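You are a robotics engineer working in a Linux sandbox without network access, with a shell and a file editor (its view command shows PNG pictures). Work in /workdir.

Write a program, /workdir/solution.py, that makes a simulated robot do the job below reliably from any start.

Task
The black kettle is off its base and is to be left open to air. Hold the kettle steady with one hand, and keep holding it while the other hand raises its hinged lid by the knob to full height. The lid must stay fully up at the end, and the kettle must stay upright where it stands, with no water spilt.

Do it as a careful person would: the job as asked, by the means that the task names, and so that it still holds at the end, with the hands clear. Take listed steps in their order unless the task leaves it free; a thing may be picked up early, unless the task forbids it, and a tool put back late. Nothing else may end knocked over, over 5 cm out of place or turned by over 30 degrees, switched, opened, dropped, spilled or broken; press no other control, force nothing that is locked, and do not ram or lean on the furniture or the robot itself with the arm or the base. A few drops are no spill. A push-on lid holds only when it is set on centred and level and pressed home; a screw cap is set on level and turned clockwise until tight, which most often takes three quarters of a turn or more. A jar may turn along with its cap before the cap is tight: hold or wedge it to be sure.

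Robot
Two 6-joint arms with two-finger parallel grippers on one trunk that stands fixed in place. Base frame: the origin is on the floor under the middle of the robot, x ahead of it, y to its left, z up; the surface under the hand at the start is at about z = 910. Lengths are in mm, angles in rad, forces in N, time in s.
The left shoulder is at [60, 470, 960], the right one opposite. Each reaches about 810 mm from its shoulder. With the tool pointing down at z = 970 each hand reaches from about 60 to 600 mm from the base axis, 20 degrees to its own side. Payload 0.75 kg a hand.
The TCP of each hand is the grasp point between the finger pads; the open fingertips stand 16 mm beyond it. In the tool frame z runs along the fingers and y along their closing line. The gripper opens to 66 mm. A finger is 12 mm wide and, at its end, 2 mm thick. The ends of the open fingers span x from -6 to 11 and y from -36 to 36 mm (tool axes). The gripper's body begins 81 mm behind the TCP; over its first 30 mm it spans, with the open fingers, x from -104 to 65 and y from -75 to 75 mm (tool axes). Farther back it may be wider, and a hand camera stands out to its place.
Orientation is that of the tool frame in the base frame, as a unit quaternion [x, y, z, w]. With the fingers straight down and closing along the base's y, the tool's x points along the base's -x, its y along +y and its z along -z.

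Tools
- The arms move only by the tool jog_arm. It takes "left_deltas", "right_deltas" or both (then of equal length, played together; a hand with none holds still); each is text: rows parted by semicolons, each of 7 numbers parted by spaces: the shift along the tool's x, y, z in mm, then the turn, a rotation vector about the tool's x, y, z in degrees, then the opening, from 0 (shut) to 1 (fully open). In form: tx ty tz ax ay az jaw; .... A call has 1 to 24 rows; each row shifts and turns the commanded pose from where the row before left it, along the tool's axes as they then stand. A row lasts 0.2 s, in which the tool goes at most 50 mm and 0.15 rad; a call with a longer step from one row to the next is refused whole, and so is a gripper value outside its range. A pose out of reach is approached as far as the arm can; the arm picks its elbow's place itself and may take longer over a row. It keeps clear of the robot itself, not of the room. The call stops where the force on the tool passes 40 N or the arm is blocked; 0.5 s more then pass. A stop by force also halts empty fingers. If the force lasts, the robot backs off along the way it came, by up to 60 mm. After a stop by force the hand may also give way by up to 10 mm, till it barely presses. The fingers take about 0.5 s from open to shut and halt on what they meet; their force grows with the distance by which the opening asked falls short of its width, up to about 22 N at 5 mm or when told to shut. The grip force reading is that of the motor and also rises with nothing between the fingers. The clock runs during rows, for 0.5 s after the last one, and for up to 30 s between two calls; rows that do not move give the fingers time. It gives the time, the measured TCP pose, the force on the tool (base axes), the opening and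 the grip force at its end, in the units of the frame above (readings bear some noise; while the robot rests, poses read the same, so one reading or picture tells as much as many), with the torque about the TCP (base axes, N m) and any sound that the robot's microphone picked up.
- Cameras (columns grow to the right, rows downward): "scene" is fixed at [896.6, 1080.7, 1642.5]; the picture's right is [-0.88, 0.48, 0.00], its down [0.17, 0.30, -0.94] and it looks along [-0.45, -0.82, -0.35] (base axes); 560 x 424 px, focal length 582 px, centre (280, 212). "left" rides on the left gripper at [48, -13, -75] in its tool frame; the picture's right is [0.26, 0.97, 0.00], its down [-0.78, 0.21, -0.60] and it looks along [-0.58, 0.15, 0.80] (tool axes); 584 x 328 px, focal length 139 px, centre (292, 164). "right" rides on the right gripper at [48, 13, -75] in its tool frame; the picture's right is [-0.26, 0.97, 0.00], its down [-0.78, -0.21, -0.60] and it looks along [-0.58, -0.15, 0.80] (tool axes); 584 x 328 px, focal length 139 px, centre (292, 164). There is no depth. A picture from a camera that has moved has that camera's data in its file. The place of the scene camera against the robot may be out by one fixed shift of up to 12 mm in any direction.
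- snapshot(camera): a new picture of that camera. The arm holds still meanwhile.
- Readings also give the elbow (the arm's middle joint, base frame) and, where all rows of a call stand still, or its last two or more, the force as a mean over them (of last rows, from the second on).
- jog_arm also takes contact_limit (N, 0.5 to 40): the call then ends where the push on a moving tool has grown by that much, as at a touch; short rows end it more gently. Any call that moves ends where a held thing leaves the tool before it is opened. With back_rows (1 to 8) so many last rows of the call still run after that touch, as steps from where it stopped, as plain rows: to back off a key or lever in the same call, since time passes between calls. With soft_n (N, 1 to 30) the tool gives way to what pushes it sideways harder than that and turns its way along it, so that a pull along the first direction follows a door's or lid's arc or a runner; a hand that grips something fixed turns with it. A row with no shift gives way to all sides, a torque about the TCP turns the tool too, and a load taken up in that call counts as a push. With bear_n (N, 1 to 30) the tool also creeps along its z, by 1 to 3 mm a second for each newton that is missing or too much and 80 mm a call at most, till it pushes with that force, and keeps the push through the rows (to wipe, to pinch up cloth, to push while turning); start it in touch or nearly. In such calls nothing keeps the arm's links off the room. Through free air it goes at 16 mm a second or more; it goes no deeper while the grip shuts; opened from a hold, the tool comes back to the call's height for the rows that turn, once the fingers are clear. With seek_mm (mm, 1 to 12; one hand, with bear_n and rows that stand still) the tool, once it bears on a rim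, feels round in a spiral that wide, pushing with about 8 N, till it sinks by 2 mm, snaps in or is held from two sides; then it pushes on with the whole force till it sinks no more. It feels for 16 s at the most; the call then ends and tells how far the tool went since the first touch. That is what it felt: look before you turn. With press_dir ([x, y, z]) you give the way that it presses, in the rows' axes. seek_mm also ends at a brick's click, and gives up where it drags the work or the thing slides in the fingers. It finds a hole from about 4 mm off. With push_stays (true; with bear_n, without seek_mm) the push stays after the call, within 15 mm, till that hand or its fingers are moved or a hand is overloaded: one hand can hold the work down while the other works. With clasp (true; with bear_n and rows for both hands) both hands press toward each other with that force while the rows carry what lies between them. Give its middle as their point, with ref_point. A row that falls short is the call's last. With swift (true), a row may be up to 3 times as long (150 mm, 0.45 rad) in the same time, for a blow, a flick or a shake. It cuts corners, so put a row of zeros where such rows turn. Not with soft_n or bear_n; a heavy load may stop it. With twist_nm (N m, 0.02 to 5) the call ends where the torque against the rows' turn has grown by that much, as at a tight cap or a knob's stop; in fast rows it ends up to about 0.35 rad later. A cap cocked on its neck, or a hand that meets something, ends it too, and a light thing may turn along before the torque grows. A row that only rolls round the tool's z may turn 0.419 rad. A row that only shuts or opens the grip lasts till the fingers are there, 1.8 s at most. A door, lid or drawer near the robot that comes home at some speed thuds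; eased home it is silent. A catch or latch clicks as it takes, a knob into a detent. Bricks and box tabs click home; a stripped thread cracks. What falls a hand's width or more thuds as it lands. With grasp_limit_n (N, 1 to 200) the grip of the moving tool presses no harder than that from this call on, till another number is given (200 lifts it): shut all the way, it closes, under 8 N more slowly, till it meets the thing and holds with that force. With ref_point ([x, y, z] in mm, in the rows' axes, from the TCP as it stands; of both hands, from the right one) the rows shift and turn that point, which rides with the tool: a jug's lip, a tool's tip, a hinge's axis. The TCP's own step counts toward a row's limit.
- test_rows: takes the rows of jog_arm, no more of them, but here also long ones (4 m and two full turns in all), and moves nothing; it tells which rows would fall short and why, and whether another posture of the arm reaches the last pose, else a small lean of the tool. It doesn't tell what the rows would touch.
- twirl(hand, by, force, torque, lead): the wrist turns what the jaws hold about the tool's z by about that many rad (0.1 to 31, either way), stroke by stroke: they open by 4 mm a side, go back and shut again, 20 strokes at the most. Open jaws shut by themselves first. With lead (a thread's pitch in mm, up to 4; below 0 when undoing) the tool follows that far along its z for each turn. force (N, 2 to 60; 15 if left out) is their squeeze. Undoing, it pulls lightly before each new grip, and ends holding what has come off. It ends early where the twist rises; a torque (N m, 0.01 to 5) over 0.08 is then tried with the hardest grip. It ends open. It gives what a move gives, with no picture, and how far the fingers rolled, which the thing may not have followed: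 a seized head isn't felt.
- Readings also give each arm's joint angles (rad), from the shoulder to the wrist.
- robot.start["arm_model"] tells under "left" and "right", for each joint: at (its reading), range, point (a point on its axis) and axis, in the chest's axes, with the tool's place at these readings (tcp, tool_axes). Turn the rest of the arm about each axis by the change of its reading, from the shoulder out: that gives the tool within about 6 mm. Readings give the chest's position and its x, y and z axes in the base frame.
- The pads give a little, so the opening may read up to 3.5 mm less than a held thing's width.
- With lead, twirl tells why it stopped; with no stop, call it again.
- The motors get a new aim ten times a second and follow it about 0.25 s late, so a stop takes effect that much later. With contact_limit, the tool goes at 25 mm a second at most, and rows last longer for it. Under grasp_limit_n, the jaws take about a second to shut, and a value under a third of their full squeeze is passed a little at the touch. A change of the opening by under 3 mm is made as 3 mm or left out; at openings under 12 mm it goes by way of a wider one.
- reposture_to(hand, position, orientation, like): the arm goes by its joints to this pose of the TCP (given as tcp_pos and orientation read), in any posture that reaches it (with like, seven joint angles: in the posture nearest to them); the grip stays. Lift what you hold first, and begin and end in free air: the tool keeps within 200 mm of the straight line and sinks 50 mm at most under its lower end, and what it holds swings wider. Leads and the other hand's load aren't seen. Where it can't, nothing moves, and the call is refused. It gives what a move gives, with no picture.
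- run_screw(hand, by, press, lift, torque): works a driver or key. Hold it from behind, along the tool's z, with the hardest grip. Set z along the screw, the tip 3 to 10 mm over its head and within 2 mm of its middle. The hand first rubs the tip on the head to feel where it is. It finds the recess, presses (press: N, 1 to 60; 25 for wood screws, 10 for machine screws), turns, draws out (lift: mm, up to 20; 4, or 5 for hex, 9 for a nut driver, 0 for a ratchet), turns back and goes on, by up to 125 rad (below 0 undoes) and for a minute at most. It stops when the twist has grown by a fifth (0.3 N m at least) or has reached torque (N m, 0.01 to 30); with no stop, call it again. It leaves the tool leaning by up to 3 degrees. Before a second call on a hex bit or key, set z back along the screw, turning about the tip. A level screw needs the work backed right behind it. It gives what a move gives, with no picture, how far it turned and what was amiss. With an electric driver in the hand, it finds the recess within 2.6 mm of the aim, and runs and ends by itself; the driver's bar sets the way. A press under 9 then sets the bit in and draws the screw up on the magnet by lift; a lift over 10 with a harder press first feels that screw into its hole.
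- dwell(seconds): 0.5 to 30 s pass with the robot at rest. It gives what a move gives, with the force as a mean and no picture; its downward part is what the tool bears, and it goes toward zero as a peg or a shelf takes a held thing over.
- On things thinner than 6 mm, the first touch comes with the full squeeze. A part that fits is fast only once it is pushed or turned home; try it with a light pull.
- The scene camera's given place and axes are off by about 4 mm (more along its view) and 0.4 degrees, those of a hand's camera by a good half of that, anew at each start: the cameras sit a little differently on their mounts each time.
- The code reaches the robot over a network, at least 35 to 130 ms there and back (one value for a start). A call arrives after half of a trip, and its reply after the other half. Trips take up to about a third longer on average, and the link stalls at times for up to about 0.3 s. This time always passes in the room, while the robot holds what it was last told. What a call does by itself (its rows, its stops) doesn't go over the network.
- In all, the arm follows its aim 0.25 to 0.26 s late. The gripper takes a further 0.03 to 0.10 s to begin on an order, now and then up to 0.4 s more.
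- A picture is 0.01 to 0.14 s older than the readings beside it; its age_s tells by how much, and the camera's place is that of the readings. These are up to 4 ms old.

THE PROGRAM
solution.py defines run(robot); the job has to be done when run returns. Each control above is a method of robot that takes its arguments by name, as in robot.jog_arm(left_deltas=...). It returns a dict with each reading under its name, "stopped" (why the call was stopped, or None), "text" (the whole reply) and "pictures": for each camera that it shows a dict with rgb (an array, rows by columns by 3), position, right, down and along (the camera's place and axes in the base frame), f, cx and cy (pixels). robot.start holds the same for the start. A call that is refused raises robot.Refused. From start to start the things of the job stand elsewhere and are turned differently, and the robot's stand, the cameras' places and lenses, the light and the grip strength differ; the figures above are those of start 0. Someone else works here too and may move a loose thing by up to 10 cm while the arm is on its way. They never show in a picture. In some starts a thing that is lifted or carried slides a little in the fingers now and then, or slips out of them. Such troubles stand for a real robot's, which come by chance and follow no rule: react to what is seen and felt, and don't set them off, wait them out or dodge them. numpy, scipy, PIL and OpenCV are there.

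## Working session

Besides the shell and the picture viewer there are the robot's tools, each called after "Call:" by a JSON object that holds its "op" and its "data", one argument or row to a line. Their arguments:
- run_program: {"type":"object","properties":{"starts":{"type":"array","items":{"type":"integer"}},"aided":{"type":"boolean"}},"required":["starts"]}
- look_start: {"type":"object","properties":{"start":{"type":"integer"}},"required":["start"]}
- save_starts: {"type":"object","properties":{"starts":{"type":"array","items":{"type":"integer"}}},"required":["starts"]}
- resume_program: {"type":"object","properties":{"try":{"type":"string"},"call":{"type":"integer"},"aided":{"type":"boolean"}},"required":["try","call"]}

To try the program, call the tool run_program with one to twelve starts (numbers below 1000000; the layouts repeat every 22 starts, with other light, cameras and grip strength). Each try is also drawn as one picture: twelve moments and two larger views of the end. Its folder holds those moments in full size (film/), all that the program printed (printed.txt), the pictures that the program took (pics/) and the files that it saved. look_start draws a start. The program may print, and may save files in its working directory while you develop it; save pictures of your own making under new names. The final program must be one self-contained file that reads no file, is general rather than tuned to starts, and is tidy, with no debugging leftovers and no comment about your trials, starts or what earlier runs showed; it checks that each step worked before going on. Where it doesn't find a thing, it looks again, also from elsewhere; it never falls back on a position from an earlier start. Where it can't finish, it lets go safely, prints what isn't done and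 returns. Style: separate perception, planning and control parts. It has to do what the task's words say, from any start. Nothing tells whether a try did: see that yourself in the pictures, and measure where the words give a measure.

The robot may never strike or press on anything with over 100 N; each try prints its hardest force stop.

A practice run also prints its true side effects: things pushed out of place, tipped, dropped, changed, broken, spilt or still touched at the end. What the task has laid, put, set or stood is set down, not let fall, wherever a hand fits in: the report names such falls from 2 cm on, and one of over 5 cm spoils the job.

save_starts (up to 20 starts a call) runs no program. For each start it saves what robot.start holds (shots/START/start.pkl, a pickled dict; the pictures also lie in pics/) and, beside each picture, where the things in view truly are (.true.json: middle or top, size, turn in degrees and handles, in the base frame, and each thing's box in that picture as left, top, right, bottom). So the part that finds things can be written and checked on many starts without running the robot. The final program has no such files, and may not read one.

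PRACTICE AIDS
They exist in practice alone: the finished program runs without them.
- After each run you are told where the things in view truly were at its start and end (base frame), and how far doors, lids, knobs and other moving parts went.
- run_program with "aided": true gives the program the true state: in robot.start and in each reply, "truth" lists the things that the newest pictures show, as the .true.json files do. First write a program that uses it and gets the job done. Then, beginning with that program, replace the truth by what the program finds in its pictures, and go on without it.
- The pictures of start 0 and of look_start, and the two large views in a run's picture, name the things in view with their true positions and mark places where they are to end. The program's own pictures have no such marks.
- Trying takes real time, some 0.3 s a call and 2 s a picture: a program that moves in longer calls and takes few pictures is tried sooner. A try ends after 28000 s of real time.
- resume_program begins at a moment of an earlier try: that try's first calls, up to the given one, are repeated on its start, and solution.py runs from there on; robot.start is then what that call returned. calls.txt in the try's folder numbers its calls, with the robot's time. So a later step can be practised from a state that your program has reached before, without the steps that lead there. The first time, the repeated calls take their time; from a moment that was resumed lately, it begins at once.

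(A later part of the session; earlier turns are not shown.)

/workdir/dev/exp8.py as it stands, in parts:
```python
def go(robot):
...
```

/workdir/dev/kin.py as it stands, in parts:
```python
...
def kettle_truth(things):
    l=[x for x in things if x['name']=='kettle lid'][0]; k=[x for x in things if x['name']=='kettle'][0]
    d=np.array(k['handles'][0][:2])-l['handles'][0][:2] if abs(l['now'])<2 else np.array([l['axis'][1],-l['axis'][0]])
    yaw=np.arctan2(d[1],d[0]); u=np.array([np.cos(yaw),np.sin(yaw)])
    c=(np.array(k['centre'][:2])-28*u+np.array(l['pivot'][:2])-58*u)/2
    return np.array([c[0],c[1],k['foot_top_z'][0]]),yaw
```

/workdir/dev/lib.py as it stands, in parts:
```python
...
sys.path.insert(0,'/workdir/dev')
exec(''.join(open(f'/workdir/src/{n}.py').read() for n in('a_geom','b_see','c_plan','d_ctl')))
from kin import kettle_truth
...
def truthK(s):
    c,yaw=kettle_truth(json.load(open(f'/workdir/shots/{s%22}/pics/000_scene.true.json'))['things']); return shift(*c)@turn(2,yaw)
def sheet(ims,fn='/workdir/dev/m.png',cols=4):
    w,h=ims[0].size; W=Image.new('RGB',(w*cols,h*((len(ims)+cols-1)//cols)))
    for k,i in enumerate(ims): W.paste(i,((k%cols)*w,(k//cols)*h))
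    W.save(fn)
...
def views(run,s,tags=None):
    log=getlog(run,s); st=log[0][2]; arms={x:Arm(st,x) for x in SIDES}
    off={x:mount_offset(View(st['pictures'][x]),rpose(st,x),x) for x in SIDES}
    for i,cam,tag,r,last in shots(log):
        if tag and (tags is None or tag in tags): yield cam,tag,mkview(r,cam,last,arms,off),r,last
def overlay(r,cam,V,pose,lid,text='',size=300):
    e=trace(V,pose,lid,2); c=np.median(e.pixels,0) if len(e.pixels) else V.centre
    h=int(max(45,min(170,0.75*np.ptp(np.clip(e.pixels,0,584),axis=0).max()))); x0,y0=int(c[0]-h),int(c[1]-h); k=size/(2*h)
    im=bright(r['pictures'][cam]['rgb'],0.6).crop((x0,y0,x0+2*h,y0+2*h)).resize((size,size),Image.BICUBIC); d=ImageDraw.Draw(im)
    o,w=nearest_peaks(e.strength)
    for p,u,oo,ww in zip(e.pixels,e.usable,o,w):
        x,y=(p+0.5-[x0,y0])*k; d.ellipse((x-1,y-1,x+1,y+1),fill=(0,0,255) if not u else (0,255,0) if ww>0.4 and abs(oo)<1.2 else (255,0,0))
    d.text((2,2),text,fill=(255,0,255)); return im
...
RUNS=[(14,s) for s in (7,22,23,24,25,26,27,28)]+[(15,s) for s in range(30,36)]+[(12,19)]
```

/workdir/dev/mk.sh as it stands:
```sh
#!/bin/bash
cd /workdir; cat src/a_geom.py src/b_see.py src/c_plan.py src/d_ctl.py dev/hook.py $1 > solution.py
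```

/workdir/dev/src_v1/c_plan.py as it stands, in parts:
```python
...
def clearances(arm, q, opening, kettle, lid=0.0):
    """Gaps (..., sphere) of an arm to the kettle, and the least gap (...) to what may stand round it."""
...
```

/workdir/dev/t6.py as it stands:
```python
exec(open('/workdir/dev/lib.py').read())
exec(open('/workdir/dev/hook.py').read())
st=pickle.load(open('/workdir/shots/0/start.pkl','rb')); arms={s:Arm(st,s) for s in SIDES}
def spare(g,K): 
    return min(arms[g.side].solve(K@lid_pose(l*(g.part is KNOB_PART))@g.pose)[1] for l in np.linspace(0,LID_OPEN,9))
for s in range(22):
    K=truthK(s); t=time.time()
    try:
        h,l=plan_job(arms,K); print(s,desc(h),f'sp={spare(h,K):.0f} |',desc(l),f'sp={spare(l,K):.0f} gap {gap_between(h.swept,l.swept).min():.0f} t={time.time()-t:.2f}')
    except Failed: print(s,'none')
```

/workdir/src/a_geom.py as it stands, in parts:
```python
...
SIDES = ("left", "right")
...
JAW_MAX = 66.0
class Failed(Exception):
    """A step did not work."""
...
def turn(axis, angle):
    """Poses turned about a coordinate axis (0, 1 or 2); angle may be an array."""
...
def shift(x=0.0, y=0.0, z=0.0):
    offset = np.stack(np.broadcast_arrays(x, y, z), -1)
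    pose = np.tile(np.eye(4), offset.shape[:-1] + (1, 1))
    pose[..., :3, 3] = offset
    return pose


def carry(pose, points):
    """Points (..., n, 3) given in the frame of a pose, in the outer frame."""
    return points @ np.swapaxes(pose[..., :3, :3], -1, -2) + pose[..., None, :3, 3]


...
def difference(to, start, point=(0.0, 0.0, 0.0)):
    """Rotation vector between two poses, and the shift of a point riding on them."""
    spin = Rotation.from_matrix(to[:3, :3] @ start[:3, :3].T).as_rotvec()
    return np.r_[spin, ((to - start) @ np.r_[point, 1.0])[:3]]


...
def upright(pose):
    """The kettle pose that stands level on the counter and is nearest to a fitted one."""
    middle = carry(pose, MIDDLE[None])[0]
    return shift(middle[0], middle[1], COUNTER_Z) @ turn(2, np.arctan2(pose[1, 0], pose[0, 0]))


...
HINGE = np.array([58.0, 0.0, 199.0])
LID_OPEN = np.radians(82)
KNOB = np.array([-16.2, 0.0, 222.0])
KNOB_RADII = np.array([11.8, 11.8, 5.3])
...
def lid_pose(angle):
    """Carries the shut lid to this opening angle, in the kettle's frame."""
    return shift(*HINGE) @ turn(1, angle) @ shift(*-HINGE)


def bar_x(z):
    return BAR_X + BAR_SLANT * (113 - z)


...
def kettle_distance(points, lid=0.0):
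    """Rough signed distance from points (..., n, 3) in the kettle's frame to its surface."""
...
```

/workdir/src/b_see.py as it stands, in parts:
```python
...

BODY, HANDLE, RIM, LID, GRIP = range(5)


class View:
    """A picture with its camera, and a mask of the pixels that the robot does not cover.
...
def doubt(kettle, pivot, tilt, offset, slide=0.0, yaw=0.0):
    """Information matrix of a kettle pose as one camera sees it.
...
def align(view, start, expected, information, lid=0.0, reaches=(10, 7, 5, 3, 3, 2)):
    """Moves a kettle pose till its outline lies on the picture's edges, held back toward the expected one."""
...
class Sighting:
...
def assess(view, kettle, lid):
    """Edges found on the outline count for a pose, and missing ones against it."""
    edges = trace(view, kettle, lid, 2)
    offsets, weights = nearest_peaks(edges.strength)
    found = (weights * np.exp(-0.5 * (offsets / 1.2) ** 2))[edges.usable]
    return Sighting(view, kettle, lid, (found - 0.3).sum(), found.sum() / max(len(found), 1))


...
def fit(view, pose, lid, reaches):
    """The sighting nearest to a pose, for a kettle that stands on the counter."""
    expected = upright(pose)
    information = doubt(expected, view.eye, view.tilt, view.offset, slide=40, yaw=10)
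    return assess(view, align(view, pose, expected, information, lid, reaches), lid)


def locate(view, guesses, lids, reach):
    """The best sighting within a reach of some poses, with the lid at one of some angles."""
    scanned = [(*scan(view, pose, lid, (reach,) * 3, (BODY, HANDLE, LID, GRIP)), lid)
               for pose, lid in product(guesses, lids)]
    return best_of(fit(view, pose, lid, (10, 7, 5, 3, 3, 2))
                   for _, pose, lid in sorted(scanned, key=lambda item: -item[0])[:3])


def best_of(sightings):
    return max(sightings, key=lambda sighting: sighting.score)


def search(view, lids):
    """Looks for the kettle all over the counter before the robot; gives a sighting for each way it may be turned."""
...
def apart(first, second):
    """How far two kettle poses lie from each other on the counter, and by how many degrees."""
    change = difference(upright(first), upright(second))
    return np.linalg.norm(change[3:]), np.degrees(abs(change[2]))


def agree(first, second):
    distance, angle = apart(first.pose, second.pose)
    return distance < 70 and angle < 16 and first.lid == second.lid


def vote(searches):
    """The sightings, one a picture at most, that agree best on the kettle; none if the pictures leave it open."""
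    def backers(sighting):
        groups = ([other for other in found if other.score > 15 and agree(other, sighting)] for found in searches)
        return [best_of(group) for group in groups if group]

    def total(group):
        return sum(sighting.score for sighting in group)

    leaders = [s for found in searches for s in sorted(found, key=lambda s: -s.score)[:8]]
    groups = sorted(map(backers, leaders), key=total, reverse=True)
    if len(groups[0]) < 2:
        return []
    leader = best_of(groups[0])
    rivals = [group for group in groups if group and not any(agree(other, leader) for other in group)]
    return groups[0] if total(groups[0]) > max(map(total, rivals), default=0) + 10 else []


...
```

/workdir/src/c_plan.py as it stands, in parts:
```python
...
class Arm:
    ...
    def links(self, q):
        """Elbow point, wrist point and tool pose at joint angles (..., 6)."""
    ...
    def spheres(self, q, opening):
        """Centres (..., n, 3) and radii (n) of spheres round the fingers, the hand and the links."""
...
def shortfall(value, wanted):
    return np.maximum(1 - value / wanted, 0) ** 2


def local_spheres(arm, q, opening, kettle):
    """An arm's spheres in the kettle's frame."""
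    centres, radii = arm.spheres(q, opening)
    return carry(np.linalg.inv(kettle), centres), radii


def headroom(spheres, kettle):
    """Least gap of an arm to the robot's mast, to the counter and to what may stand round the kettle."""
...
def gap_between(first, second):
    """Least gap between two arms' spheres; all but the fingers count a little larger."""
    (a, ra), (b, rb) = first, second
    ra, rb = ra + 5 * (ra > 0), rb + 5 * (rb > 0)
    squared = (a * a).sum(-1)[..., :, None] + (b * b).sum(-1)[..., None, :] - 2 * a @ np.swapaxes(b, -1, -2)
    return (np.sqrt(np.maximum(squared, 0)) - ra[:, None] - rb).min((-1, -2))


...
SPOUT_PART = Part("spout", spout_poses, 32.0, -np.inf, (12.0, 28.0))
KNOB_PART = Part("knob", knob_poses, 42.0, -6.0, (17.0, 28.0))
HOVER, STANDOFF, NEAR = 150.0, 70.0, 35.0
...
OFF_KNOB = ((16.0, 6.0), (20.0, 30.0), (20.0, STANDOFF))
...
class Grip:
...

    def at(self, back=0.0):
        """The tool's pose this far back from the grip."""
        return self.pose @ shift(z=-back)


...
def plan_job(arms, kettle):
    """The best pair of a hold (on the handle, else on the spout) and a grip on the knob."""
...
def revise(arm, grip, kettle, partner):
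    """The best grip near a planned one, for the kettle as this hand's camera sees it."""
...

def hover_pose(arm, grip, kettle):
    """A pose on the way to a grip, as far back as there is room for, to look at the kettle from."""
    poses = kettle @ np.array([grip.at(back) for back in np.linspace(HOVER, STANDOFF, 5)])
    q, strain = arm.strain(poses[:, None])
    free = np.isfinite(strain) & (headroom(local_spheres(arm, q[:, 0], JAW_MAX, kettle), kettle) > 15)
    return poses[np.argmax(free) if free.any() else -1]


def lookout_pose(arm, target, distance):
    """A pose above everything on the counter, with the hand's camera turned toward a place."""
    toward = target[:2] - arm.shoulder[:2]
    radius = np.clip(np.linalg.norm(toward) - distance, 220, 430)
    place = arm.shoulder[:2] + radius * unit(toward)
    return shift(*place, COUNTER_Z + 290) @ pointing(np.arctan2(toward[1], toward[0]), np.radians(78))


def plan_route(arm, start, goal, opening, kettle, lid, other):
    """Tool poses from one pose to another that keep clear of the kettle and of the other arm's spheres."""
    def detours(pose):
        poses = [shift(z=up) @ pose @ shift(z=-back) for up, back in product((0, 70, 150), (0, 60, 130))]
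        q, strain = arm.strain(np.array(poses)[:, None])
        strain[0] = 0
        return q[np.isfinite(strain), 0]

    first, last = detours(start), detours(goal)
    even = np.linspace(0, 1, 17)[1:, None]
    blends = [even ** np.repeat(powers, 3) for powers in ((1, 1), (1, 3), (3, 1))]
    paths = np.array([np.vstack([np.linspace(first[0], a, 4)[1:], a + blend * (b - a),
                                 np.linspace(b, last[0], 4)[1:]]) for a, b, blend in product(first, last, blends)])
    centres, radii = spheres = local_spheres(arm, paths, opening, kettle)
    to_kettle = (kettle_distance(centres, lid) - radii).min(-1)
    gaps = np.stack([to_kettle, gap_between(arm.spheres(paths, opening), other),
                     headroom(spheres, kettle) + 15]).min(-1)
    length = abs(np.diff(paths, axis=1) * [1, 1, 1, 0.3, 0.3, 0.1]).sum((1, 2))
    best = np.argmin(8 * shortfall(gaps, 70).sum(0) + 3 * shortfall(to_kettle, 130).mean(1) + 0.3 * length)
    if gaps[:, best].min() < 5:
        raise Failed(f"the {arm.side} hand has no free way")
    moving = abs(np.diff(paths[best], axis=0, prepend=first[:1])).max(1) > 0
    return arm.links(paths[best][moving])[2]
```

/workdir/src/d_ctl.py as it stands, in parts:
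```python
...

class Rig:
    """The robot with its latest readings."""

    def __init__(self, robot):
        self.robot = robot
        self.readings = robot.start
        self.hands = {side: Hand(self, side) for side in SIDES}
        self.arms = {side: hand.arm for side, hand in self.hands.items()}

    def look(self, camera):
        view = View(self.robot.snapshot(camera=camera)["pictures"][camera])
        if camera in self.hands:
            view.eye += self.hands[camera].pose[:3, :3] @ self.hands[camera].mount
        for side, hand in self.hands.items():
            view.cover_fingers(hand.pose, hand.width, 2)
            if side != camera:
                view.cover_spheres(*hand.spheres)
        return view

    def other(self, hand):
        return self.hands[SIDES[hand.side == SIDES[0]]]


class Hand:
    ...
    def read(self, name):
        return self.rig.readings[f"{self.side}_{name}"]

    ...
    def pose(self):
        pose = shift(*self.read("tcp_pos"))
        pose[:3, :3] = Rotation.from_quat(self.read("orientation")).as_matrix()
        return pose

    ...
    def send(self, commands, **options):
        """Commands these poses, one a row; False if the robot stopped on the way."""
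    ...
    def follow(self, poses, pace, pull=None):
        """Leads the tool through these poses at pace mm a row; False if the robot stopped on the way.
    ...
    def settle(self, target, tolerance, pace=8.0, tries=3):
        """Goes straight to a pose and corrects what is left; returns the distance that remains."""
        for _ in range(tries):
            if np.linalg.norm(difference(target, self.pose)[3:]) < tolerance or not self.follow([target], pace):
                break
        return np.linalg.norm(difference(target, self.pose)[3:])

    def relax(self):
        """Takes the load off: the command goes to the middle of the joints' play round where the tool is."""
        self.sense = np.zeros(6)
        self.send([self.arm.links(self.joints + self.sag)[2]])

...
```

```bash
cd /workdir && python - <<'E'
p='src/b_see.py'; s=open(p).read()
old=s[s.index('def vote(searches)'):]
new='''def total(sightings):
    return sum(sighting.score for sighting in sightings)


def vote(searches):
    """The sightings, one a picture at most, that agree best on the kettle; none if the pictures leave it open."""
    def backers(sighting):
        groups = ([s for s in found if s.score > LEAST_SCORE and agree(s, sighting)] for found in searches)
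        return [best_of(group) for group in groups if group]

    leaders = [s for found in searches for s in sorted(found, key=lambda s: -s.score)[:8]]
    groups = sorted(map(backers, leaders), key=total, reverse=True)
    if len(groups[0]) < 2:
        return []
    leader = best_of(groups[0])
    rivals = [group for group in groups if group and not any(agree(other, leader) for other in group)]
    return groups[0] if total(groups[0]) > max(map(total, rivals), default=0) + 10 else []


def mean_pose(sightings):
    """The upright pose in the middle of some sightings."""
    return upright(np.average([upright(s.pose) for s in sightings], axis=0, weights=[s.score for s in sightings]))


def lid_angle(sightings):
    """The angle of the lid that fits some agreeing sightings best."""
    if not sightings[0].lid:
        return 0.0
    angles = np.radians(np.arange(64, 91, 2))
    scores = [total(fit(s.view, s.pose, angle, (3, 2, 2)) for s in sightings) for angle in angles]
    return min(np.average(angles, weights=np.exp((scores - np.max(scores)) / 3)), LID_OPEN)


def find_again(view, kettle, lid):
    """The kettle in a new picture, near where another camera saw it."""
    return locate(view, kettle @ turn(2, np.radians([-12, 0, 12])), (lid,), 50)


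def track(view, kettle, lid, tool, offset, reaches):
    """The kettle in a picture from a hand that has moved a little since it last saw it."""
    return assess(view, align(view, kettle, kettle, doubt(kettle, tool[:3, 3], 1.5, offset), lid, reaches), lid)


def read_lid(views, kettle):
    """The angle of the lid in some pictures of a kettle that stands upright at about this pose."""
    best = max(([find_again(view, kettle, lid) for view in views] for lid in (0.0, LID_OPEN)), key=total)
    sightings = [s for s in best if s.score > LEAST_SCORE and s.share > 0.5]
    if not sightings:
        raise Failed("the kettle is not to be seen in its place")
    return lid_angle(sightings)
'''
s=s.replace(old,new).replace("BODY, HANDLE, RIM, LID, GRIP = range(5)\n","BODY, HANDLE, RIM, LID, GRIP = range(5)\nLEAST_SCORE = 15.0\n")
open(p,'w').write(s)

p='src/c_plan.py'; s=open(p).read()
s=s.replace('''    def at(self, back=0.0):
        """The tool's pose this far back from the grip."""
        return self.pose @ shift(z=-back)
''','''    def at(self, back, lid):
        """The tool's pose this far back from the grip, with the lid at this angle."""
        return lid_pose(lid if self.part is KNOB_PART else 0.0) @ self.pose @ shift(z=-back)
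''')
s=s.replace('def hover_pose(arm, grip, kettle):','def hover_pose(arm, grip, kettle, lid):').replace('[grip.at(back) for back in np.linspace(HOVER','[grip.at(back, lid) for back in np.linspace(HOVER')
old=s[s.index('    first, last = detours(start), detours(goal)'):]
new='''    def clearances(q):
        centres, radii = spheres = local_spheres(arm, q, opening, kettle)
        return np.stack([(kettle_distance(centres, lid) - radii).min(-1),
                         gap_between(arm.spheres(q, opening), other), headroom(spheres, kettle) + 15])

    first, last = detours(start), detours(goal)
    even = np.linspace(0, 1, 17)[1:, None]
    blends = [even ** np.repeat(powers, 3) for powers in ((1, 1), (1, 3), (3, 1))]
    paths = np.array([np.vstack([np.linspace(first[0], a, 4)[1:], a + blend * (b - a),
                                 np.linspace(b, last[0], 4)[1:]]) for a, b, blend in product(first, last, blends)])
    gaps = clearances(paths)
    length = abs(np.diff(paths, axis=1) * [1, 1, 1, 0.3, 0.3, 0.1]).sum((1, 2))
    best = np.argmin(8 * shortfall(gaps.min(-1), 70).sum(0) + 3 * shortfall(gaps[0], 130).mean(1) + 0.3 * length)
    if np.any(gaps[:, best] < np.minimum(clearances(first[:1]) - 1, 5)):
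        raise Failed(f"the {arm.side} hand has no free way")
    moving = abs(np.diff(paths[best], axis=0, prepend=first[:1])).max(1) > 0
    return arm.links(paths[best][moving])[2]


'''
s=s.replace(old,new); open(p,'w').write(s)

p='src/d_ctl.py'; s=open(p).read()
s=s.replace('''        view = View(self.robot.snapshot(camera=camera)["pictures"][camera])
        if camera in self.hands:
            view.eye += self.hands[camera].pose[:3, :3] @ self.hands[camera].mount
''','''        """A new picture, with the arms masked in it."""
        picture = self.robot.snapshot(camera=camera)["pictures"][camera]
        if camera in self.hands:
            view = View(picture)
            view.eye += self.hands[camera].pose[:3, :3] @ self.hands[camera].mount
        else:
            view = View(picture, tilt=0.5, offset=8.0)
''')
old=s[s.index('    def relax(self):'):]
new='''    def relax(self, pull=(0.0, 0.0, 0.0)):
        """Takes the load off: the command goes to the middle of the joints' play, shifted by pull."""
        self.sense = np.zeros(6)
        self.send([shift(*pull) @ self.arm.links(self.joints + self.sag)[2]])

    def set_jaw(self, opening):
        self.jaw = opening
        self.send([self.command])

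    def travel(self, goal, kettle, lid):
        """Goes to a pose by a free way; straight, while the kettle's place is not known."""
        route = [goal] if kettle is None else plan_route(self.arm, self.pose, goal, self.jaw, kettle, lid,
                                                         self.rig.other(self).spheres)
        if len(route) and not self.follow(route, 30.0):
            raise Failed(f"the {self.side} arm was stopped on its way")


'''
s=s.replace(old,new); open(p,'w').write(s)
E
cat > src/e_job.py <<'E'
class Grasp:
    """One hand's work at one part of the kettle.

    The arm's readings are off by some degrees, so the hand goes by the kettle's pose as its own camera sees it.
    """

    def __init__(self, hand, grip, kettle, lid):
        self.hand, self.grip, self.kettle, self.lid = hand, grip, kettle, lid
        self.part = grip.part
        self.engaged = False

    @property
    def holds(self):
        return self.hand.jaw == 0 and self.part.widths[0] < self.hand.width < self.part.widths[1]

    def target(self, back):
        return self.kettle @ self.grip.at(back, self.lid)

    def believe(self, sighting, least_share):
        """Takes over the kettle's pose from a sighting, unless that shows that the kettle has been moved."""
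        distance, angle = apart(sighting.pose, self.kettle)
        if sighting.share < least_share or distance > 60 or angle > 20:
            raise Failed(f"the {self.hand.side} hand does not see the kettle where it stood")
        self.kettle = sighting.pose

    def step_in(self, back, least_share, offset=2.0, reaches=(7, 5, 3, 2)):
        """Goes to this far back from the grip and looks again."""
        hand = self.hand
        hand.settle(self.target(back), 3.0 if back else 2.0, tries=1 if back else 2)
        self.believe(track(hand.rig.look(hand.side), self.kettle, self.lid, hand.pose, offset, reaches), least_share)

    def take(self, partner):
        """Comes to the part by sight, clear of the partner's grip, and shuts the fingers on it."""
        hand = self.hand
        hand.travel(hover_pose(hand.arm, self.grip, self.kettle, self.lid), self.kettle, self.lid)
        self.believe(find_again(hand.rig.look(hand.side), self.kettle, self.lid), 0.5)
        self.grip = revise(hand.arm, self.grip, self.kettle, partner)
        hand.travel(self.target(STANDOFF), self.kettle, self.lid)
        self.step_in(STANDOFF, 0.45, offset=3.0, reaches=(10, 7, 5, 3, 2))
        self.engaged = True
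        hand.set_jaw(self.part.opening)
        self.step_in(NEAR, 0.36)
        if self.part is SPOUT_PART:
            hand.settle(self.target(NEAR - 6), 2.5, tries=2)
        free_sag = hand.sag
        self.step_in(0.0, 0.0)
        hand.settle(self.target(0.0), 2.0, tries=1)
        hand.set_jaw(0.0)
        hand.sag = free_sag
        hand.relax()
        if not self.holds:
            raise Failed(f"the {hand.side} hand missed the {self.part.name}")

    def raise_lid(self, holder, overtravel):
        """Leads the knob round the hinge, somewhat past the lid's stop, while the holder keeps its grip."""
        hand, first = self.hand, self.lid
        on_lid = np.linalg.inv(self.kettle @ lid_pose(first)) @ hand.pose
        for angle in LID_STEPS[LID_STEPS > first]:
            moved = hand.follow([self.kettle @ lid_pose(angle) @ on_lid], 5.0, pull=np.zeros(3))
            self.lid = swing_of(np.linalg.inv(self.kettle) @ hand.pose @ np.linalg.inv(on_lid))
            if not self.holds:
                raise Failed("the knob slipped out of the fingers")
            if not (moved and holder.holds):
                self.lower_lid(on_lid)
                raise Failed("the kettle is no longer held" if moved else "the lid does not give")
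            if angle >= LID_OPEN + overtravel and self.lid > LID_OPEN - np.radians(4):
                return
        raise Failed("the lid did not reach its stop")

    def lower_lid(self, on_lid):
        """Eases a lid down that would otherwise fall."""
        if LID_AJAR < self.lid < LID_STAYS:
            self.hand.follow(self.kettle @ lid_pose(np.linspace(self.lid, LID_AJAR, 12)) @ on_lid, 5.0, np.zeros(3))
            self.lid = LID_AJAR

    def leave(self):
        """Takes the load off, opens the fingers and draws back without brushing the kettle."""
        if not self.engaged:
            return
        hand, opening = self.hand, self.part.opening
        if self.part is KNOB_PART:
            outward, way = (self.kettle @ lid_pose(self.lid))[:3, 2], OFF_KNOB
        else:
            outward, way = np.zeros(3), ((0.0, STANDOFF),)
        if self.part is SPOUT_PART and self.lid > LID_STAYS:
            opening = 56.0
        hand.relax(3 * outward)
        start = hand.pose
        hand.set_jaw(opening)
        for rise, back in way:
            hand.follow([shift(*rise * outward) @ start @ shift(z=-back)], 8.0)
        hand.set_jaw(JAW_MAX)
        self.engaged = False


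class Job:
    """The steps of the job, and what is known of the kettle between them."""

    def __init__(self, robot):
        self.rig = Rig(robot)
        self.kettle, self.lid = None, 0.0
        self.pulls = 0
        self.grasps = []

    @property
    def lid_is_up(self):
        return self.lid >= LID_UP

    def views_of(self, place, sides, distance=300.0):
        """Pictures of a place from these hands, lifted clear, and from the fixed camera."""
        for hand in map(self.rig.hands.get, sides):
            hand.travel(lookout_pose(hand.arm, place, distance), self.kettle, self.lid)
        return [self.rig.look(camera) for camera in (*sides, "scene")]

    def survey(self):
        """Finds the kettle; where the pictures leave it open, the hands look again from elsewhere."""
        lids = (0.0, LID_OPEN) if self.pulls else (0.0,)
        for x, y, distance in LOOKOUTS:
            sightings = vote([search(view, lids) for view in self.views_of(np.array([x, y]), SIDES, distance)])
            if sightings:
                self.kettle, self.lid = mean_pose(sightings), lid_angle(sightings)
                return
        raise Failed("the kettle was not found")

    def inspect(self, sides):
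        self.lid = read_lid(self.views_of(self.kettle[:3, 3], sides), self.kettle)

    def begin(self, grip):
        self.grasps.append(Grasp(self.rig.hands[grip.side], grip, self.kettle, self.lid))
        return self.grasps[-1]

    def pull_lid(self, lift, holder):
        """Takes the knob, raises the lid, lets go and looks whether it stays up."""
        lifter = self.begin(lift)
        try:
            lifter.take(holder.grip)
            self.pulls += 1
            self.lid = LID_OPEN
            lifter.raise_lid(holder, np.radians(min(4 + 4 * self.pulls, 16)))
        except Failed as trouble:
            print(f"Trouble: {trouble}.")
        lifter.leave()
        self.inspect([lift.side])
        holder.lid = self.lid

    def open_kettle(self):
        """Holds the kettle while the other hand raises the lid, then lets go and looks at the result."""
        hold, lift = plan_job(self.rig.arms, self.kettle)
        holder = self.begin(hold)
        holder.take(lift)
        self.kettle = upright(holder.kettle)
        for _ in range(PULLS):
            self.pull_lid(lift, holder)
            if self.lid_is_up or not holder.holds:
                break
        self.let_go()
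        self.inspect(SIDES)
        if not self.lid_is_up:
            raise Failed("the lid is not fully up")

    def let_go(self):
        while self.grasps:
            self.grasps.pop().leave()


def run(robot):
    job = Job(robot)
    for _ in range(ATTEMPTS):
        try:
            job.survey()
            if not job.lid_is_up:
                job.open_kettle()
            print("Done: the kettle stands upright with its lid fully up, and the hands are clear.")
            return
        except (Failed, robot.Refused) as trouble:
            print(f"Trouble: {trouble}.")
            job.let_go()
    print("Not done: the kettle's lid was not seen to stay fully up. Both hands have let go.")
E
python - <<'E'
p='/workdir/src/a_geom.py'; s=open(p).read()
s=s.replace("LID_OPEN = np.radians(82)\n","# Lid angles: resting on its catch, staying up by itself, counted as fully up, and at its stop.\nLID_AJAR, LID_STAYS, LID_UP, LID_OPEN = np.radians([3, 73, 79.5, 82])\n")
s=s.replace('''def bar_x(z):''','''def swing_of(lid):
    """The opening angle of a lid pose in the kettle's frame, told by where it has carried the knob."""
    (x0, _, z0), (x1, _, z1) = KNOB - HINGE, carry(lid, KNOB[None])[0] - HINGE
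    return np.arctan2(z1, -x1) - np.arctan2(z0, -x0)


def bar_x(z):''')
open(p,'w').write(s)
p='/workdir/src/d_ctl.py'; s=open(p).read()
s=s.replace('''class Rig:
''','''ATTEMPTS, PULLS = 5, 3
# Places on the counter to turn the hands' cameras to, and from how far.
LOOKOUTS = ((450.0, -20.0, 300.0), (500.0, 130.0, 240.0), (500.0, -170.0, 240.0), (400.0, 0.0, 400.0))
LID_STEPS = np.radians([6, 12, 20, 32, 45, 56, 66, 75, 80, 84, 87, 90.1, 94.1, 98.1, 102])


class Rig:
''',1)
open(p,'w').write(s)
E
sed -i "s/'c_plan','d_ctl')/'c_plan','d_ctl','e_job')/" dev/lib.py
cat > dev/t19.py <<'E'
exec(open('/workdir/dev/lib.py').read())
for run,s in RUNS:
    K=truthK(s); out=[]
    for tag in ('watch','end'):
        vs=list(views(run,s,(tag,)))
        if not vs: continue
        T=vs[-1][3]['truth']; T=T if isinstance(T,list) else T['things']; tl=[x['now'] for x in T if x['name']=='kettle lid']
        G=shift(8,-10)@K@turn(2,0.06); t=time.time(); V=[v[2] for v in vs]
        gs=[[find_again(v,G,l) for v in V] for l in (0.,LID_OPEN)]
        try: a=np.degrees(read_lid(V,G))
        except Failed: a=-1
        out.append(f'{tag} {tl} -> {a:.0f} '+' v '.join(','.join(f'{x.score:.0f}/{x.share:.2f}' for x in g) for g in gs))
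    print(s,*out,sep=' | ')
E
time python dev/t19.py
```

```text
7 | watch [81.9] -> 82 85/0.78 v 117/0.87 | end [81.9] -> 82 77/0.73,69/0.82,60/0.67 v 122/0.86,87/0.81,94/0.82
22 | watch [81.8] -> 82 52/0.64 v 94/0.79 | end [81.8] -> 82 66/0.79,46/0.58,83/0.77 v 84/0.79,97/0.78,103/0.77
23 | watch [2.9] -> 0 72/0.82 v 62/0.68 | end [2.9] -> 0 85/0.80,49/0.74,78/0.85 v 61/0.62,31/0.53,51/0.63
24 | watch [81.8] -> 82 69/0.74 v 106/0.88 | end [81.8] -> 82 69/0.83,77/0.73,11/0.39 v 88/0.82,117/0.88,69/0.83
25 | watch [81.8] -> 82 86/0.85 v 102/0.85 | end [81.8] -> 82 77/0.76,24/0.46,54/0.68 v 106/0.85,87/0.88,64/0.69
26 | watch [81.9] -> 82 72/0.78 v 97/0.85 | end [81.9] -> 82 7/0.35,77/0.77,34/0.59 v 71/0.78,96/0.82,65/0.72
27 | watch [81.8] -> 82 45/0.93 v 60/0.93 | end [81.8] -> 82 87/0.85,76/0.77,40/0.92 v 107/0.85,107/0.85,39/0.92
28 | watch [81.8] -> 82 82/0.85 v 98/0.84 | end [81.8] -> 82 80/0.81,48/0.63,65/0.70 v 101/0.85,79/0.81,96/0.78
30 | watch [2.9] -> 0 65/0.82,49/0.66 v 7/0.35,36/0.51 | end [2.9] -> 0 75/0.81,73/0.81,50/0.61 v 40/0.55,54/0.61,35/0.48
31 | watch [2.9] -> 0 84/0.81,70/0.71 v 57/0.60,55/0.59 | end [2.9] -> 0 84/0.80,42/0.62,76/0.72 v 65/0.62,31/0.48,61/0.60
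32 | watch [74.2] -> 76 77/0.75,68/0.73 v 95/0.76,81/0.72 | end [75.3] -> 77 80/0.74,70/0.82,76/0.74 v 105/0.78,76/0.75,91/0.73
33 | watch [81.9] -> 82 75/0.79,38/0.62 v 111/0.90,57/0.73 | end [81.9] -> 82 74/0.74,56/0.74,42/0.60 v 125/0.89,64/0.69,66/0.71
34 | watch [81.9] -> 82 70/0.83,50/0.65 v 100/0.90,91/0.85 | end [81.9] -> 82 43/0.61,73/0.82,73/0.70 v 67/0.75,103/0.88,114/0.86
35 | watch [81.9] -> 82 71/0.78,27/0.54 v 90/0.80,61/0.79 | end [81.9] -> 82 46/0.63,71/0.72,16/0.92 v 70/0.78,104/0.80,16/0.92
19 | watch [81.9] -> 82 72/0.75 v 101/0.83 | end [81.9] -> 82 78/0.74,61/0.76,48/0.62 v 110/0.82,68/0.70,79/0.76
real	1m4.138s
user	1m3.091s
sys	0m1.184s
```

```bash
cd /workdir && python - <<'E'
p='src/e_job.py'; s=open(p).read()
s=s.replace('''    def raise_lid(self, holder, overtravel):
        """Leads the knob round the hinge, somewhat past the lid's stop, while the holder keeps its grip."""
        hand, first = self.hand, self.lid
        on_lid = np.linalg.inv(self.kettle @ lid_pose(first)) @ hand.pose
        for angle in LID_STEPS[LID_STEPS > first]:''','''    def raise_lid(self, holder, goal):
        """Leads the knob round the hinge to a goal past the lid's stop, while the holder keeps its grip."""
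        hand = self.hand
        on_lid = np.linalg.inv(self.kettle @ lid_pose(self.lid)) @ hand.pose
        for angle in LID_STEPS[LID_STEPS > self.lid]:''')
s=s.replace("if angle >= LID_OPEN + overtravel and self.lid > LID_OPEN - np.radians(4):","if angle >= goal and self.lid > LID_OPEN - np.radians(4):")
s=s.replace("lifter.raise_lid(holder, np.radians(min(4 + 4 * self.pulls, 16)))","lifter.raise_lid(holder, np.radians(min(86 + 4 * self.pulls, 98)))")
open(p,'w').write(s)
p='src/d_ctl.py'; s=open(p).read()
s=s.replace("90.1, 94.1, 98.1, 102","90, 94, 98, 102"); open(p,'w').write(s)
E
cat > dev/hook2.py <<'E'


real_run=run
import pickle,sys,os
sys.path.insert(0,'/workdir/dev')
from kin import kettle_truth
np.set_printoptions(precision=1,suppress=True,linewidth=200)
START=int(os.getcwd().split('start')[-1]) if 'start' in os.getcwd() else 0
class Rec:
    def __init__(s,robot): s._r=robot; s.start=robot.start; s.Refused=robot.Refused; s.log=[('start',{},robot.start)]
    def __getattr__(s,n):
        def f(**k):
            r=getattr(s._r,n)(**k); s.log.append((n,k,r))
            if n=='snapshot':
                fr=sys._getframe(2)
                while fr.f_code.co_name in('<listcomp>','views_of'): fr=fr.f_back
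                r['tag']={'take':'hover','step_in':'b%.0f'%fr.f_locals.get('back',0)}.get(fr.f_code.co_name,fr.f_code.co_name)
            if r.get('stopped'): print('   STOPPED',n,r['stopped'])
            return r
        return f
    def save(s): pickle.dump(s.log,open('log.pkl','wb'))
def truth_of(r):
    t=r.get('truth',[]); return t if isinstance(t,list) else t['things']
def true_pose(r):
    c,yaw=kettle_truth(truth_of(r)); return shift(*c)@turn(2,yaw)
def true_lid(rig):
    l=[x['now'] for x in truth_of(rig.robot.log[-1][2]) if x['name']=='kettle lid']; return l[0] if l else None
def desc(g):
    z=g.pose[:3,2]
    return f"{g.side[0]} {g.part.name} b={np.degrees(np.arctan2(-z[1],-z[0])):.0f} p={np.degrees(np.arcsin(-z[2])):.0f} {'up' if g.pose[2,0]>0 else 'dn'}"
def wrap(cls,name,before=None,after=None):
    f=getattr(cls,name)
    def g(self,*a,**k):
        if before: before(self,*a,**k)
        r=f(self,*a,**k)
        if after: after(self,*a,**k)
        return r
    setattr(cls,name,g)
wrap(Grasp,'believe',before=lambda s,x,l:print(f'{x.share:.2f}/%.0f/%.0f'%apart(x.pose,s.kettle),end=' '))
wrap(Grasp,'take',after=lambda s,p:print(desc(s.grip),f'w={s.hand.width:.1f}',(np.linalg.inv(s.target(0))@s.hand.pose)[:3,3]))
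wrap(Grasp,'raise_lid',after=lambda s,h,g:print(f'raised {np.degrees(s.lid):.0f} w={s.hand.width:.1f},{h.hand.width:.1f}',end=' '))
wrap(Job,'inspect',after=lambda s,x:print(f'lid {np.degrees(s.lid):.0f}/{true_lid(s.rig)}',end=' '))
def _sv(s):
    try: d=difference(s.kettle,true_pose(s.rig.robot.log[-1][2])); print(f'survey {d[3]:.0f},{d[4]:.0f},{np.degrees(d[2]):.0f}',end=' | ')
    except Exception: print('survey',s.kettle[:2,3],end=' | ')
wrap(Job,'survey',after=_sv)
def run(robot):
    robot=Rec(robot)
    try: real_run(robot)
    finally: robot.save()
E
cat > dev/mk2.sh <<'E'
#!/bin/bash
cd /workdir; cat src/a_geom.py src/b_see.py src/c_plan.py src/d_ctl.py src/e_job.py "$@" > solution.py
E
chmod +x dev/mk2.sh; dev/mk2.sh dev/hook2.py; python -c "import solution"; python - <<'E'
exec(open('/workdir/dev/lib.py').read())
print(LID_STEPS[11]>=np.radians(min(86+4,98)))
E
python dev/t6.py | cut -c1-110 | head -3
```

```text
True
0 left spout z=192 b=-180 p=48 cam=dn c=2.2 sp=112 | right knob z=219 b=-60 p=26 cam=up c=0.6 sp=86 gap 14 t=0
1 right spout z=192 b=-180 p=48 cam=dn c=2.2 sp=60 | left knob z=218 b=65 p=14 cam=up c=0.9 sp=42 gap 15 t=0.1
2 left spout z=190 b=-167 p=39 cam=dn c=2.8 sp=42 | right knob z=218 b=-85 p=14 cam=up c=0.2 sp=78 gap 13 t=0.
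```

Call:
{"op": "run_program", "data": {
  "starts": [36,37,39,40],
  "aided": true
}}

```text
start 36: the program ran to its end; ended at 111 s after 64 calls; force stops 0; side effects: none; picture: runs/016_start36/film.png
truly, at the start (base frame, mm): kettle middle [496.0, 13.0, 1008.0], turned 160.0 degrees; kettle lid middle [523.0, 3.0, 1109.0], turned to -0.0 degrees (shut 0.0, open 82.0); sugar canister lid middle [600.0, -510.0, 1065.0], turned -90.0 degrees; sugar canister middle [600.0, -510.0, 990.0], turned -90.0 degrees; green dish middle [550.0, -250.0, 933.0], turned -90.0 degrees
truly, at the end (base frame, mm): kettle middle [497.0, 2.0, 1008.0], turned 155.0 degrees; kettle lid middle [477.0, 11.0, 1166.0], turned to 81.8 degrees (shut 0.0, open 82.0); kettle switch middle [516.0, 100.0, 932.0], turned to 0.0 degrees (shut 0.0, open 14.0); green dish middle [550.0, -250.0, 933.0], turned -90.0 degrees; sugar canister lid middle [600.0, -510.0, 1065.0], turned -90.0 degrees
truly, parts that move: kettle lid turns from 0 (shut) to 82 (open) degrees: -0 at the start, -0 to 82 on the way, 81.8 at the end; kettle switch turns from 0 (shut) to 14 (open) degrees: -0 at the start, -0 to -0 on the way, 0 at the end
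survey -1,-6,-1 | 0.86/16/0 0.79/3/0 0.78/1/0 0.68/1/1 r handle b=50 p=22 dn w=22.7 [-0.1  0.7  0.3]
0.79/14/2 0.76/1/1 0.69/1/0 0.58/2/0 l knob b=-55 p=14 up w=20.2 [0.2 0.3 0.7]
raised 88 w=20.2,22.4 lid 82/81.8 lid 82/81.8 Done: the kettle stands upright with its lid fully up, and the hands are clear.

start 37: the program ran to its end; ended at 114 s after 67 calls; force stops 0; side effects: none; picture: runs/016_start37/film.png
truly, at the start (base frame, mm): kettle middle [466.0, 22.0, 1008.0], turned 26.0 degrees; kettle lid middle [441.0, 10.0, 1109.0], turned to -0.0 degrees (shut 0.0, open 82.0); sugar canister lid middle [550.0, -510.0, 1065.0], turned -90.0 degrees; sugar canister middle [550.0, -510.0, 990.0], turned -90.0 degrees; plastic packer middle [610.0, -650.0, 912.0], turned -80.0 degrees
truly, at the end (base frame, mm): kettle middle [463.0, 22.0, 1008.0], turned 25.0 degrees; kettle lid middle [483.0, 31.0, 1166.0], turned to 81.9 degrees (shut 0.0, open 82.0); green dish middle [507.0, -250.0, 933.0], turned -90.0 degrees; kettle switch middle [526.0, -56.0, 932.0], turned to 0.0 degrees (shut 0.0, open 14.0); sugar canister lid middle [550.0, -510.0, 1065.0], turned -90.0 degrees
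truly, parts that move: kettle lid turns from 0 (shut) to 82 (open) degrees: -0 at the start, -0 to 82 on the way, 81.9 at the end; kettle switch turns from 0 (shut) to 14 (open) degrees: -0 at the start, -0 to -0 on the way, 0 at the end
survey -5,-3,-0 | 0.78/22/1 0.68/3/1 0.61/1/0 0.55/1/0 r spout b=-180 p=48 dn w=17.6 [-1.6 -4.6 -3.6]
0.89/20/1 0.83/1/0 0.67/2/0 0.69/1/0 l knob b=65 p=20 up w=19.9 [ 1.  -2.4 -1.1]
raised 84 w=19.5,17.2 lid 82/81.8 lid 82/81.9 Done: the kettle stands upright with its lid fully up, and the hands are clear.

start 39: the program ran to its end; ended at 114 s after 63 calls; force stops 0; side effects: none; picture: runs/016_start39/film.png
truly, at the start (base frame, mm): kettle middle [459.0, -29.0, 1008.0], turned -117.0 degrees; kettle lid middle [472.0, -4.0, 1109.0], turned to -0.0 degrees (shut 0.0, open 82.0); sugar canister lid middle [550.0, -510.0, 1065.0], turned -90.0 degrees; sugar canister middle [550.0, -510.0, 990.0], turned -90.0 degrees; green dish middle [350.0, -250.0, 933.0], turned -90.0 degrees; plastic packer middle [610.0, -650.0, 912.0], turned -80.0 degrees
truly, at the end (base frame, mm): kettle middle [460.0, -31.0, 1008.0], turned -120.0 degrees; kettle lid middle [450.0, -50.0, 1166.0], turned to 81.9 degrees (shut 0.0, open 82.0); green dish middle [350.0, -250.0, 933.0], turned -90.0 degrees; kettle switch middle [365.0, -3.0, 932.0], turned to 0.0 degrees (shut 0.0, open 14.0); sugar canister lid middle [550.0, -510.0, 1065.0], turned -90.0 degrees; sugar canister middle [550.0, -510.0, 990.0], turned -90.0 degrees
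truly, parts that move: kettle lid turns from 0 (shut) to 82 (open) degrees: -0 at the start, -0 to 82 on the way, 81.9 at the end; kettle switch turns from 0 (shut) to 14 (open) degrees: -0 at the start, -0 to -0 on the way, 0 at the end
survey -4,9,3 | 0.83/13/5 0.71/3/0 0.59/1/0 0.52/1/0 r handle b=50 p=22 dn w=21.1 [ 0.7 -1.1  1.1]
0.73/11/2 0.66/1/1 0.67/0/1 0.49/1/0 l knob b=-70 p=14 up w=19.8 [0.2 2.2 1.2]
raised 85 w=19.8,20.2 lid 82/81.9 lid 82/81.9 Done: the kettle stands upright with its lid fully up, and the hands are clear.

start 40: the program ran to its end; ended at 170 s after 97 calls; force stops 0; side effects: none; picture: runs/016_start40/film.png
truly, at the start (base frame, mm): kettle middle [376.0, -85.0, 1008.0], turned 106.0 degrees; kettle lid middle [383.0, -112.0, 1109.0], turned to -0.0 degrees (shut 0.0, open 82.0); sugar canister lid middle [550.0, -510.0, 1065.0], turned -90.0 degrees; green dish middle [450.0, -362.0, 933.0], turned -90.0 degrees; sugar canister middle [550.0, -510.0, 990.0], turned -90.0 degrees; plastic packer middle [610.0, -650.0, 912.0], turned -80.0 degrees
truly, at the end (base frame, mm): kettle middle [379.0, -82.0, 1008.0], turned 108.0 degrees; kettle lid middle [371.0, -62.0, 1166.0], turned to 81.8 degrees (shut 0.0, open 82.0); green dish middle [450.0, -362.0, 933.0], turned -90.0 degrees; kettle switch middle [463.0, -29.0, 932.0], turned to 0.0 degrees (shut 0.0, open 14.0); sugar canister lid middle [550.0, -510.0, 1065.0], turned -90.0 degrees
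truly, parts that move: kettle lid turns from 0 (shut) to 82 (open) degrees: -0 at the start, -0 to 82 on the way, 81.8 at the end; kettle switch turns from 0 (shut) to 14 (open) degrees: -0 at the start, -0 to -0 on the way, 0 at the end
survey 1,1,2 | 0.77/4/3 0.74/4/0 0.56/3/0 0.52/1/0 l handle b=-50 p=22 dn w=22.1 [0.8 0.8 1.1]
0.72/22/3 0.58/4/1 0.60/1/1 0.71/2/0 r knob b=70 p=20 up w=20.4 [-1.3 -3.6  0.7]
raised 85 w=20.6,21.8 lid 79/81.8 0.55/19/4 0.54/2/1 0.40/2/0 0.31/1/0 r knob b=70 p=20 up w=19.7 [0.3 0.8 0.3]
raised 87 w=19.7,20.6 lid 80/81.8 lid 82/81.8 Done: the kettle stands upright with its lid fully up, and the hands are clear.
```

```bash
cd /workdir && cat > dev/t20.py <<'E'
exec(open('/workdir/dev/lib.py').read())
ims=[]
for a in sys.argv[1:]:
    run,s=map(int,a.split(':')); K=truthK(s)
    for cam,tag,V,r,last in views(run,s,('inspect',)):
        S=find_again(V,K,LID_OPEN); angles=np.arange(64,95,2)
        sc=np.array([fit(V,S.pose,np.radians(x),(3,2,2)).score for x in angles])
        print(s,cam,f'{S.share:.2f}',np.round(sc-sc.max()).astype(int),angles[sc.argmax()])
        ims.append(overlay(r,cam,V,S.pose,LID_OPEN,f'{s} {cam}',400))
sheet(ims,cols=4)
E
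python dev/t20.py 16:40
```

```text
40 right 0.85 [-12 -12 -11 -10  -7  -3   0   0  -3  -6  -6  -5  -4  -2  -3  -3] 78
40 scene 0.91 [-2 -2 -2 -2 -3 -2 -3 -2 -2  0 -1 -3 -4 -4 -4 -4] 82
40 right 0.86 [-13 -14 -12 -10  -9  -3  -1   0  -2  -8  -8  -4  -2  -2  -2  -3] 78
40 scene 0.89 [-1 -1 -1 -1 -1 -1 -2 -1 -1  0 -1 -3 -3 -3 -3 -3] 82
40 left 0.77 [-14 -13  -9  -8  -7  -6  -2  -2  -1   0  -1  -1  -3  -2  -4 -15] 82
40 right 0.74 [-26 -26 -26 -25 -24 -20 -17 -16 -17 -20 -11  -4   0   0  -2  -7] 90
40 scene 0.92 [-3 -3 -3 -3 -3 -3 -3 -3 -1  0 -4 -5 -6 -7 -7 -8] 82
```

View /workdir/dev/m.png

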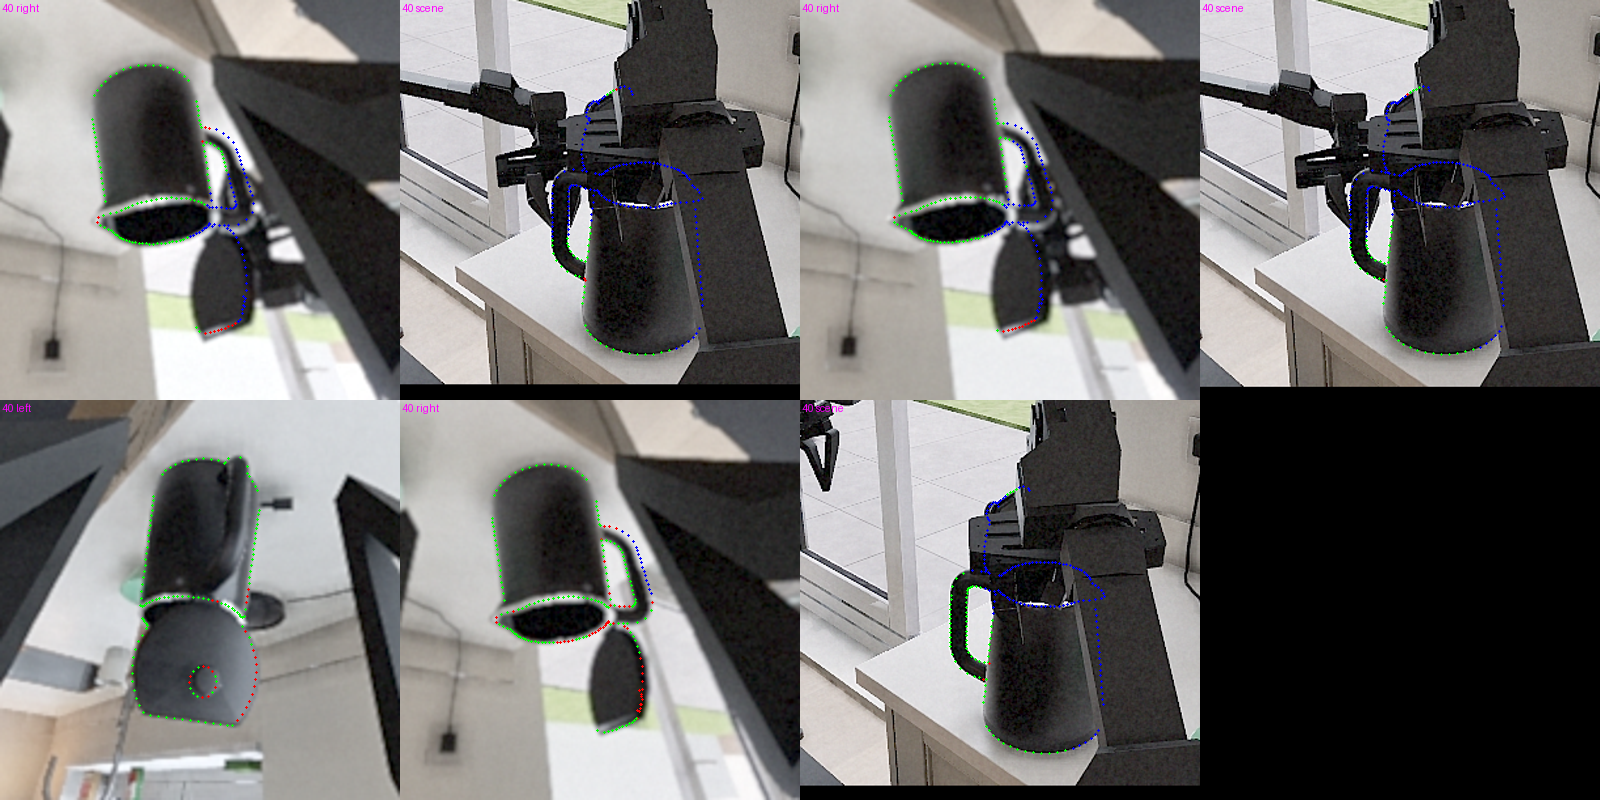

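```bash
cd /workdir && cat > dev/t21.py <<'E'
exec(open('/workdir/dev/lib.py').read())
ims=[]
for run,s in RUNS:
    K=truthK(s)
    for cam,tag,V,r,last in views(run,s,('back',)):
        T=r['truth']; T=T if isinstance(T,list) else T['things']; tl=[x['now'] for x in T if x['name']=='kettle lid']
        if tl and tl[0]<10: break
        S=find_again(V,K,LID_OPEN); angles=np.arange(64,95,2)
        sc=np.array([fit(V,S.pose,np.radians(x),(5,3,2,2)).score for x in angles])
        print(s,cam,tl,f'{S.share:.2f}',np.round(sc-sc.max()).astype(int),angles[sc.argmax()])
        ims.append(overlay(r,cam,V,S.pose,LID_OPEN,f'{s} {cam}',330)); break
sheet(ims,cols=6)
E
python dev/t21.py
```

```text
7 left [82.0] 0.58 [-20 -19 -22 -19 -19 -17 -17  -2  -2   0  -3  -1 -18 -20 -22 -23] 82
22 right [81.8] 0.68 [-23 -24 -23 -21 -22 -21 -21   0  -2   0  -1  -6 -18 -21 -24 -21] 78
24 right [81.8] 0.65 [-29 -30 -28 -28 -29 -25 -11  -6  -5  -1   0  -2  -3 -10 -30 -31] 84
25 left [81.7] 0.65 [-31 -29 -25 -24 -25 -24 -23 -16 -10  -8  -2   0  -3 -19 -29 -27] 86
26 right [82.0] 0.61 [-24 -23 -22 -22 -21 -16 -14  -9  -3  -1   0  -1 -21 -16 -17 -21] 84
27 left [81.8] 0.68 [-28 -24 -25 -25 -15 -15   0  -3  -4  -2  -3  -6 -18 -26 -24 -20] 76
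28 left [81.8] 0.62 [-30 -34 -33 -30 -28 -24 -17  -4   0   0  -4  -3 -12 -12 -14 -20] 82
32 left [74.2] 0.55 [-11 -11 -11 -15  -4  -4  -3  -3  -2  -2  -1   0  -8 -10 -10 -11] 86
33 left [82.0] 0.58 [-20 -20 -22 -21 -21 -22 -10  -6  -4  -4  -3  -4   0 -19 -21 -20] 88
34 right [81.9] 0.60 [-22 -20 -20 -19 -19 -14 -12  -7  -2   0  -1  -1 -14 -15 -15 -20] 82
35 right [82.0] 0.56 [-22 -18 -19 -21 -20 -18 -15 -13  -5  -2   0  -2 -16 -14  -8 -15] 84
19 left [82.0] 0.68 [-19 -16 -14 -16 -17 -19 -18  -7  -3   0   0  -4  -9 -13 -18 -19] 84
```

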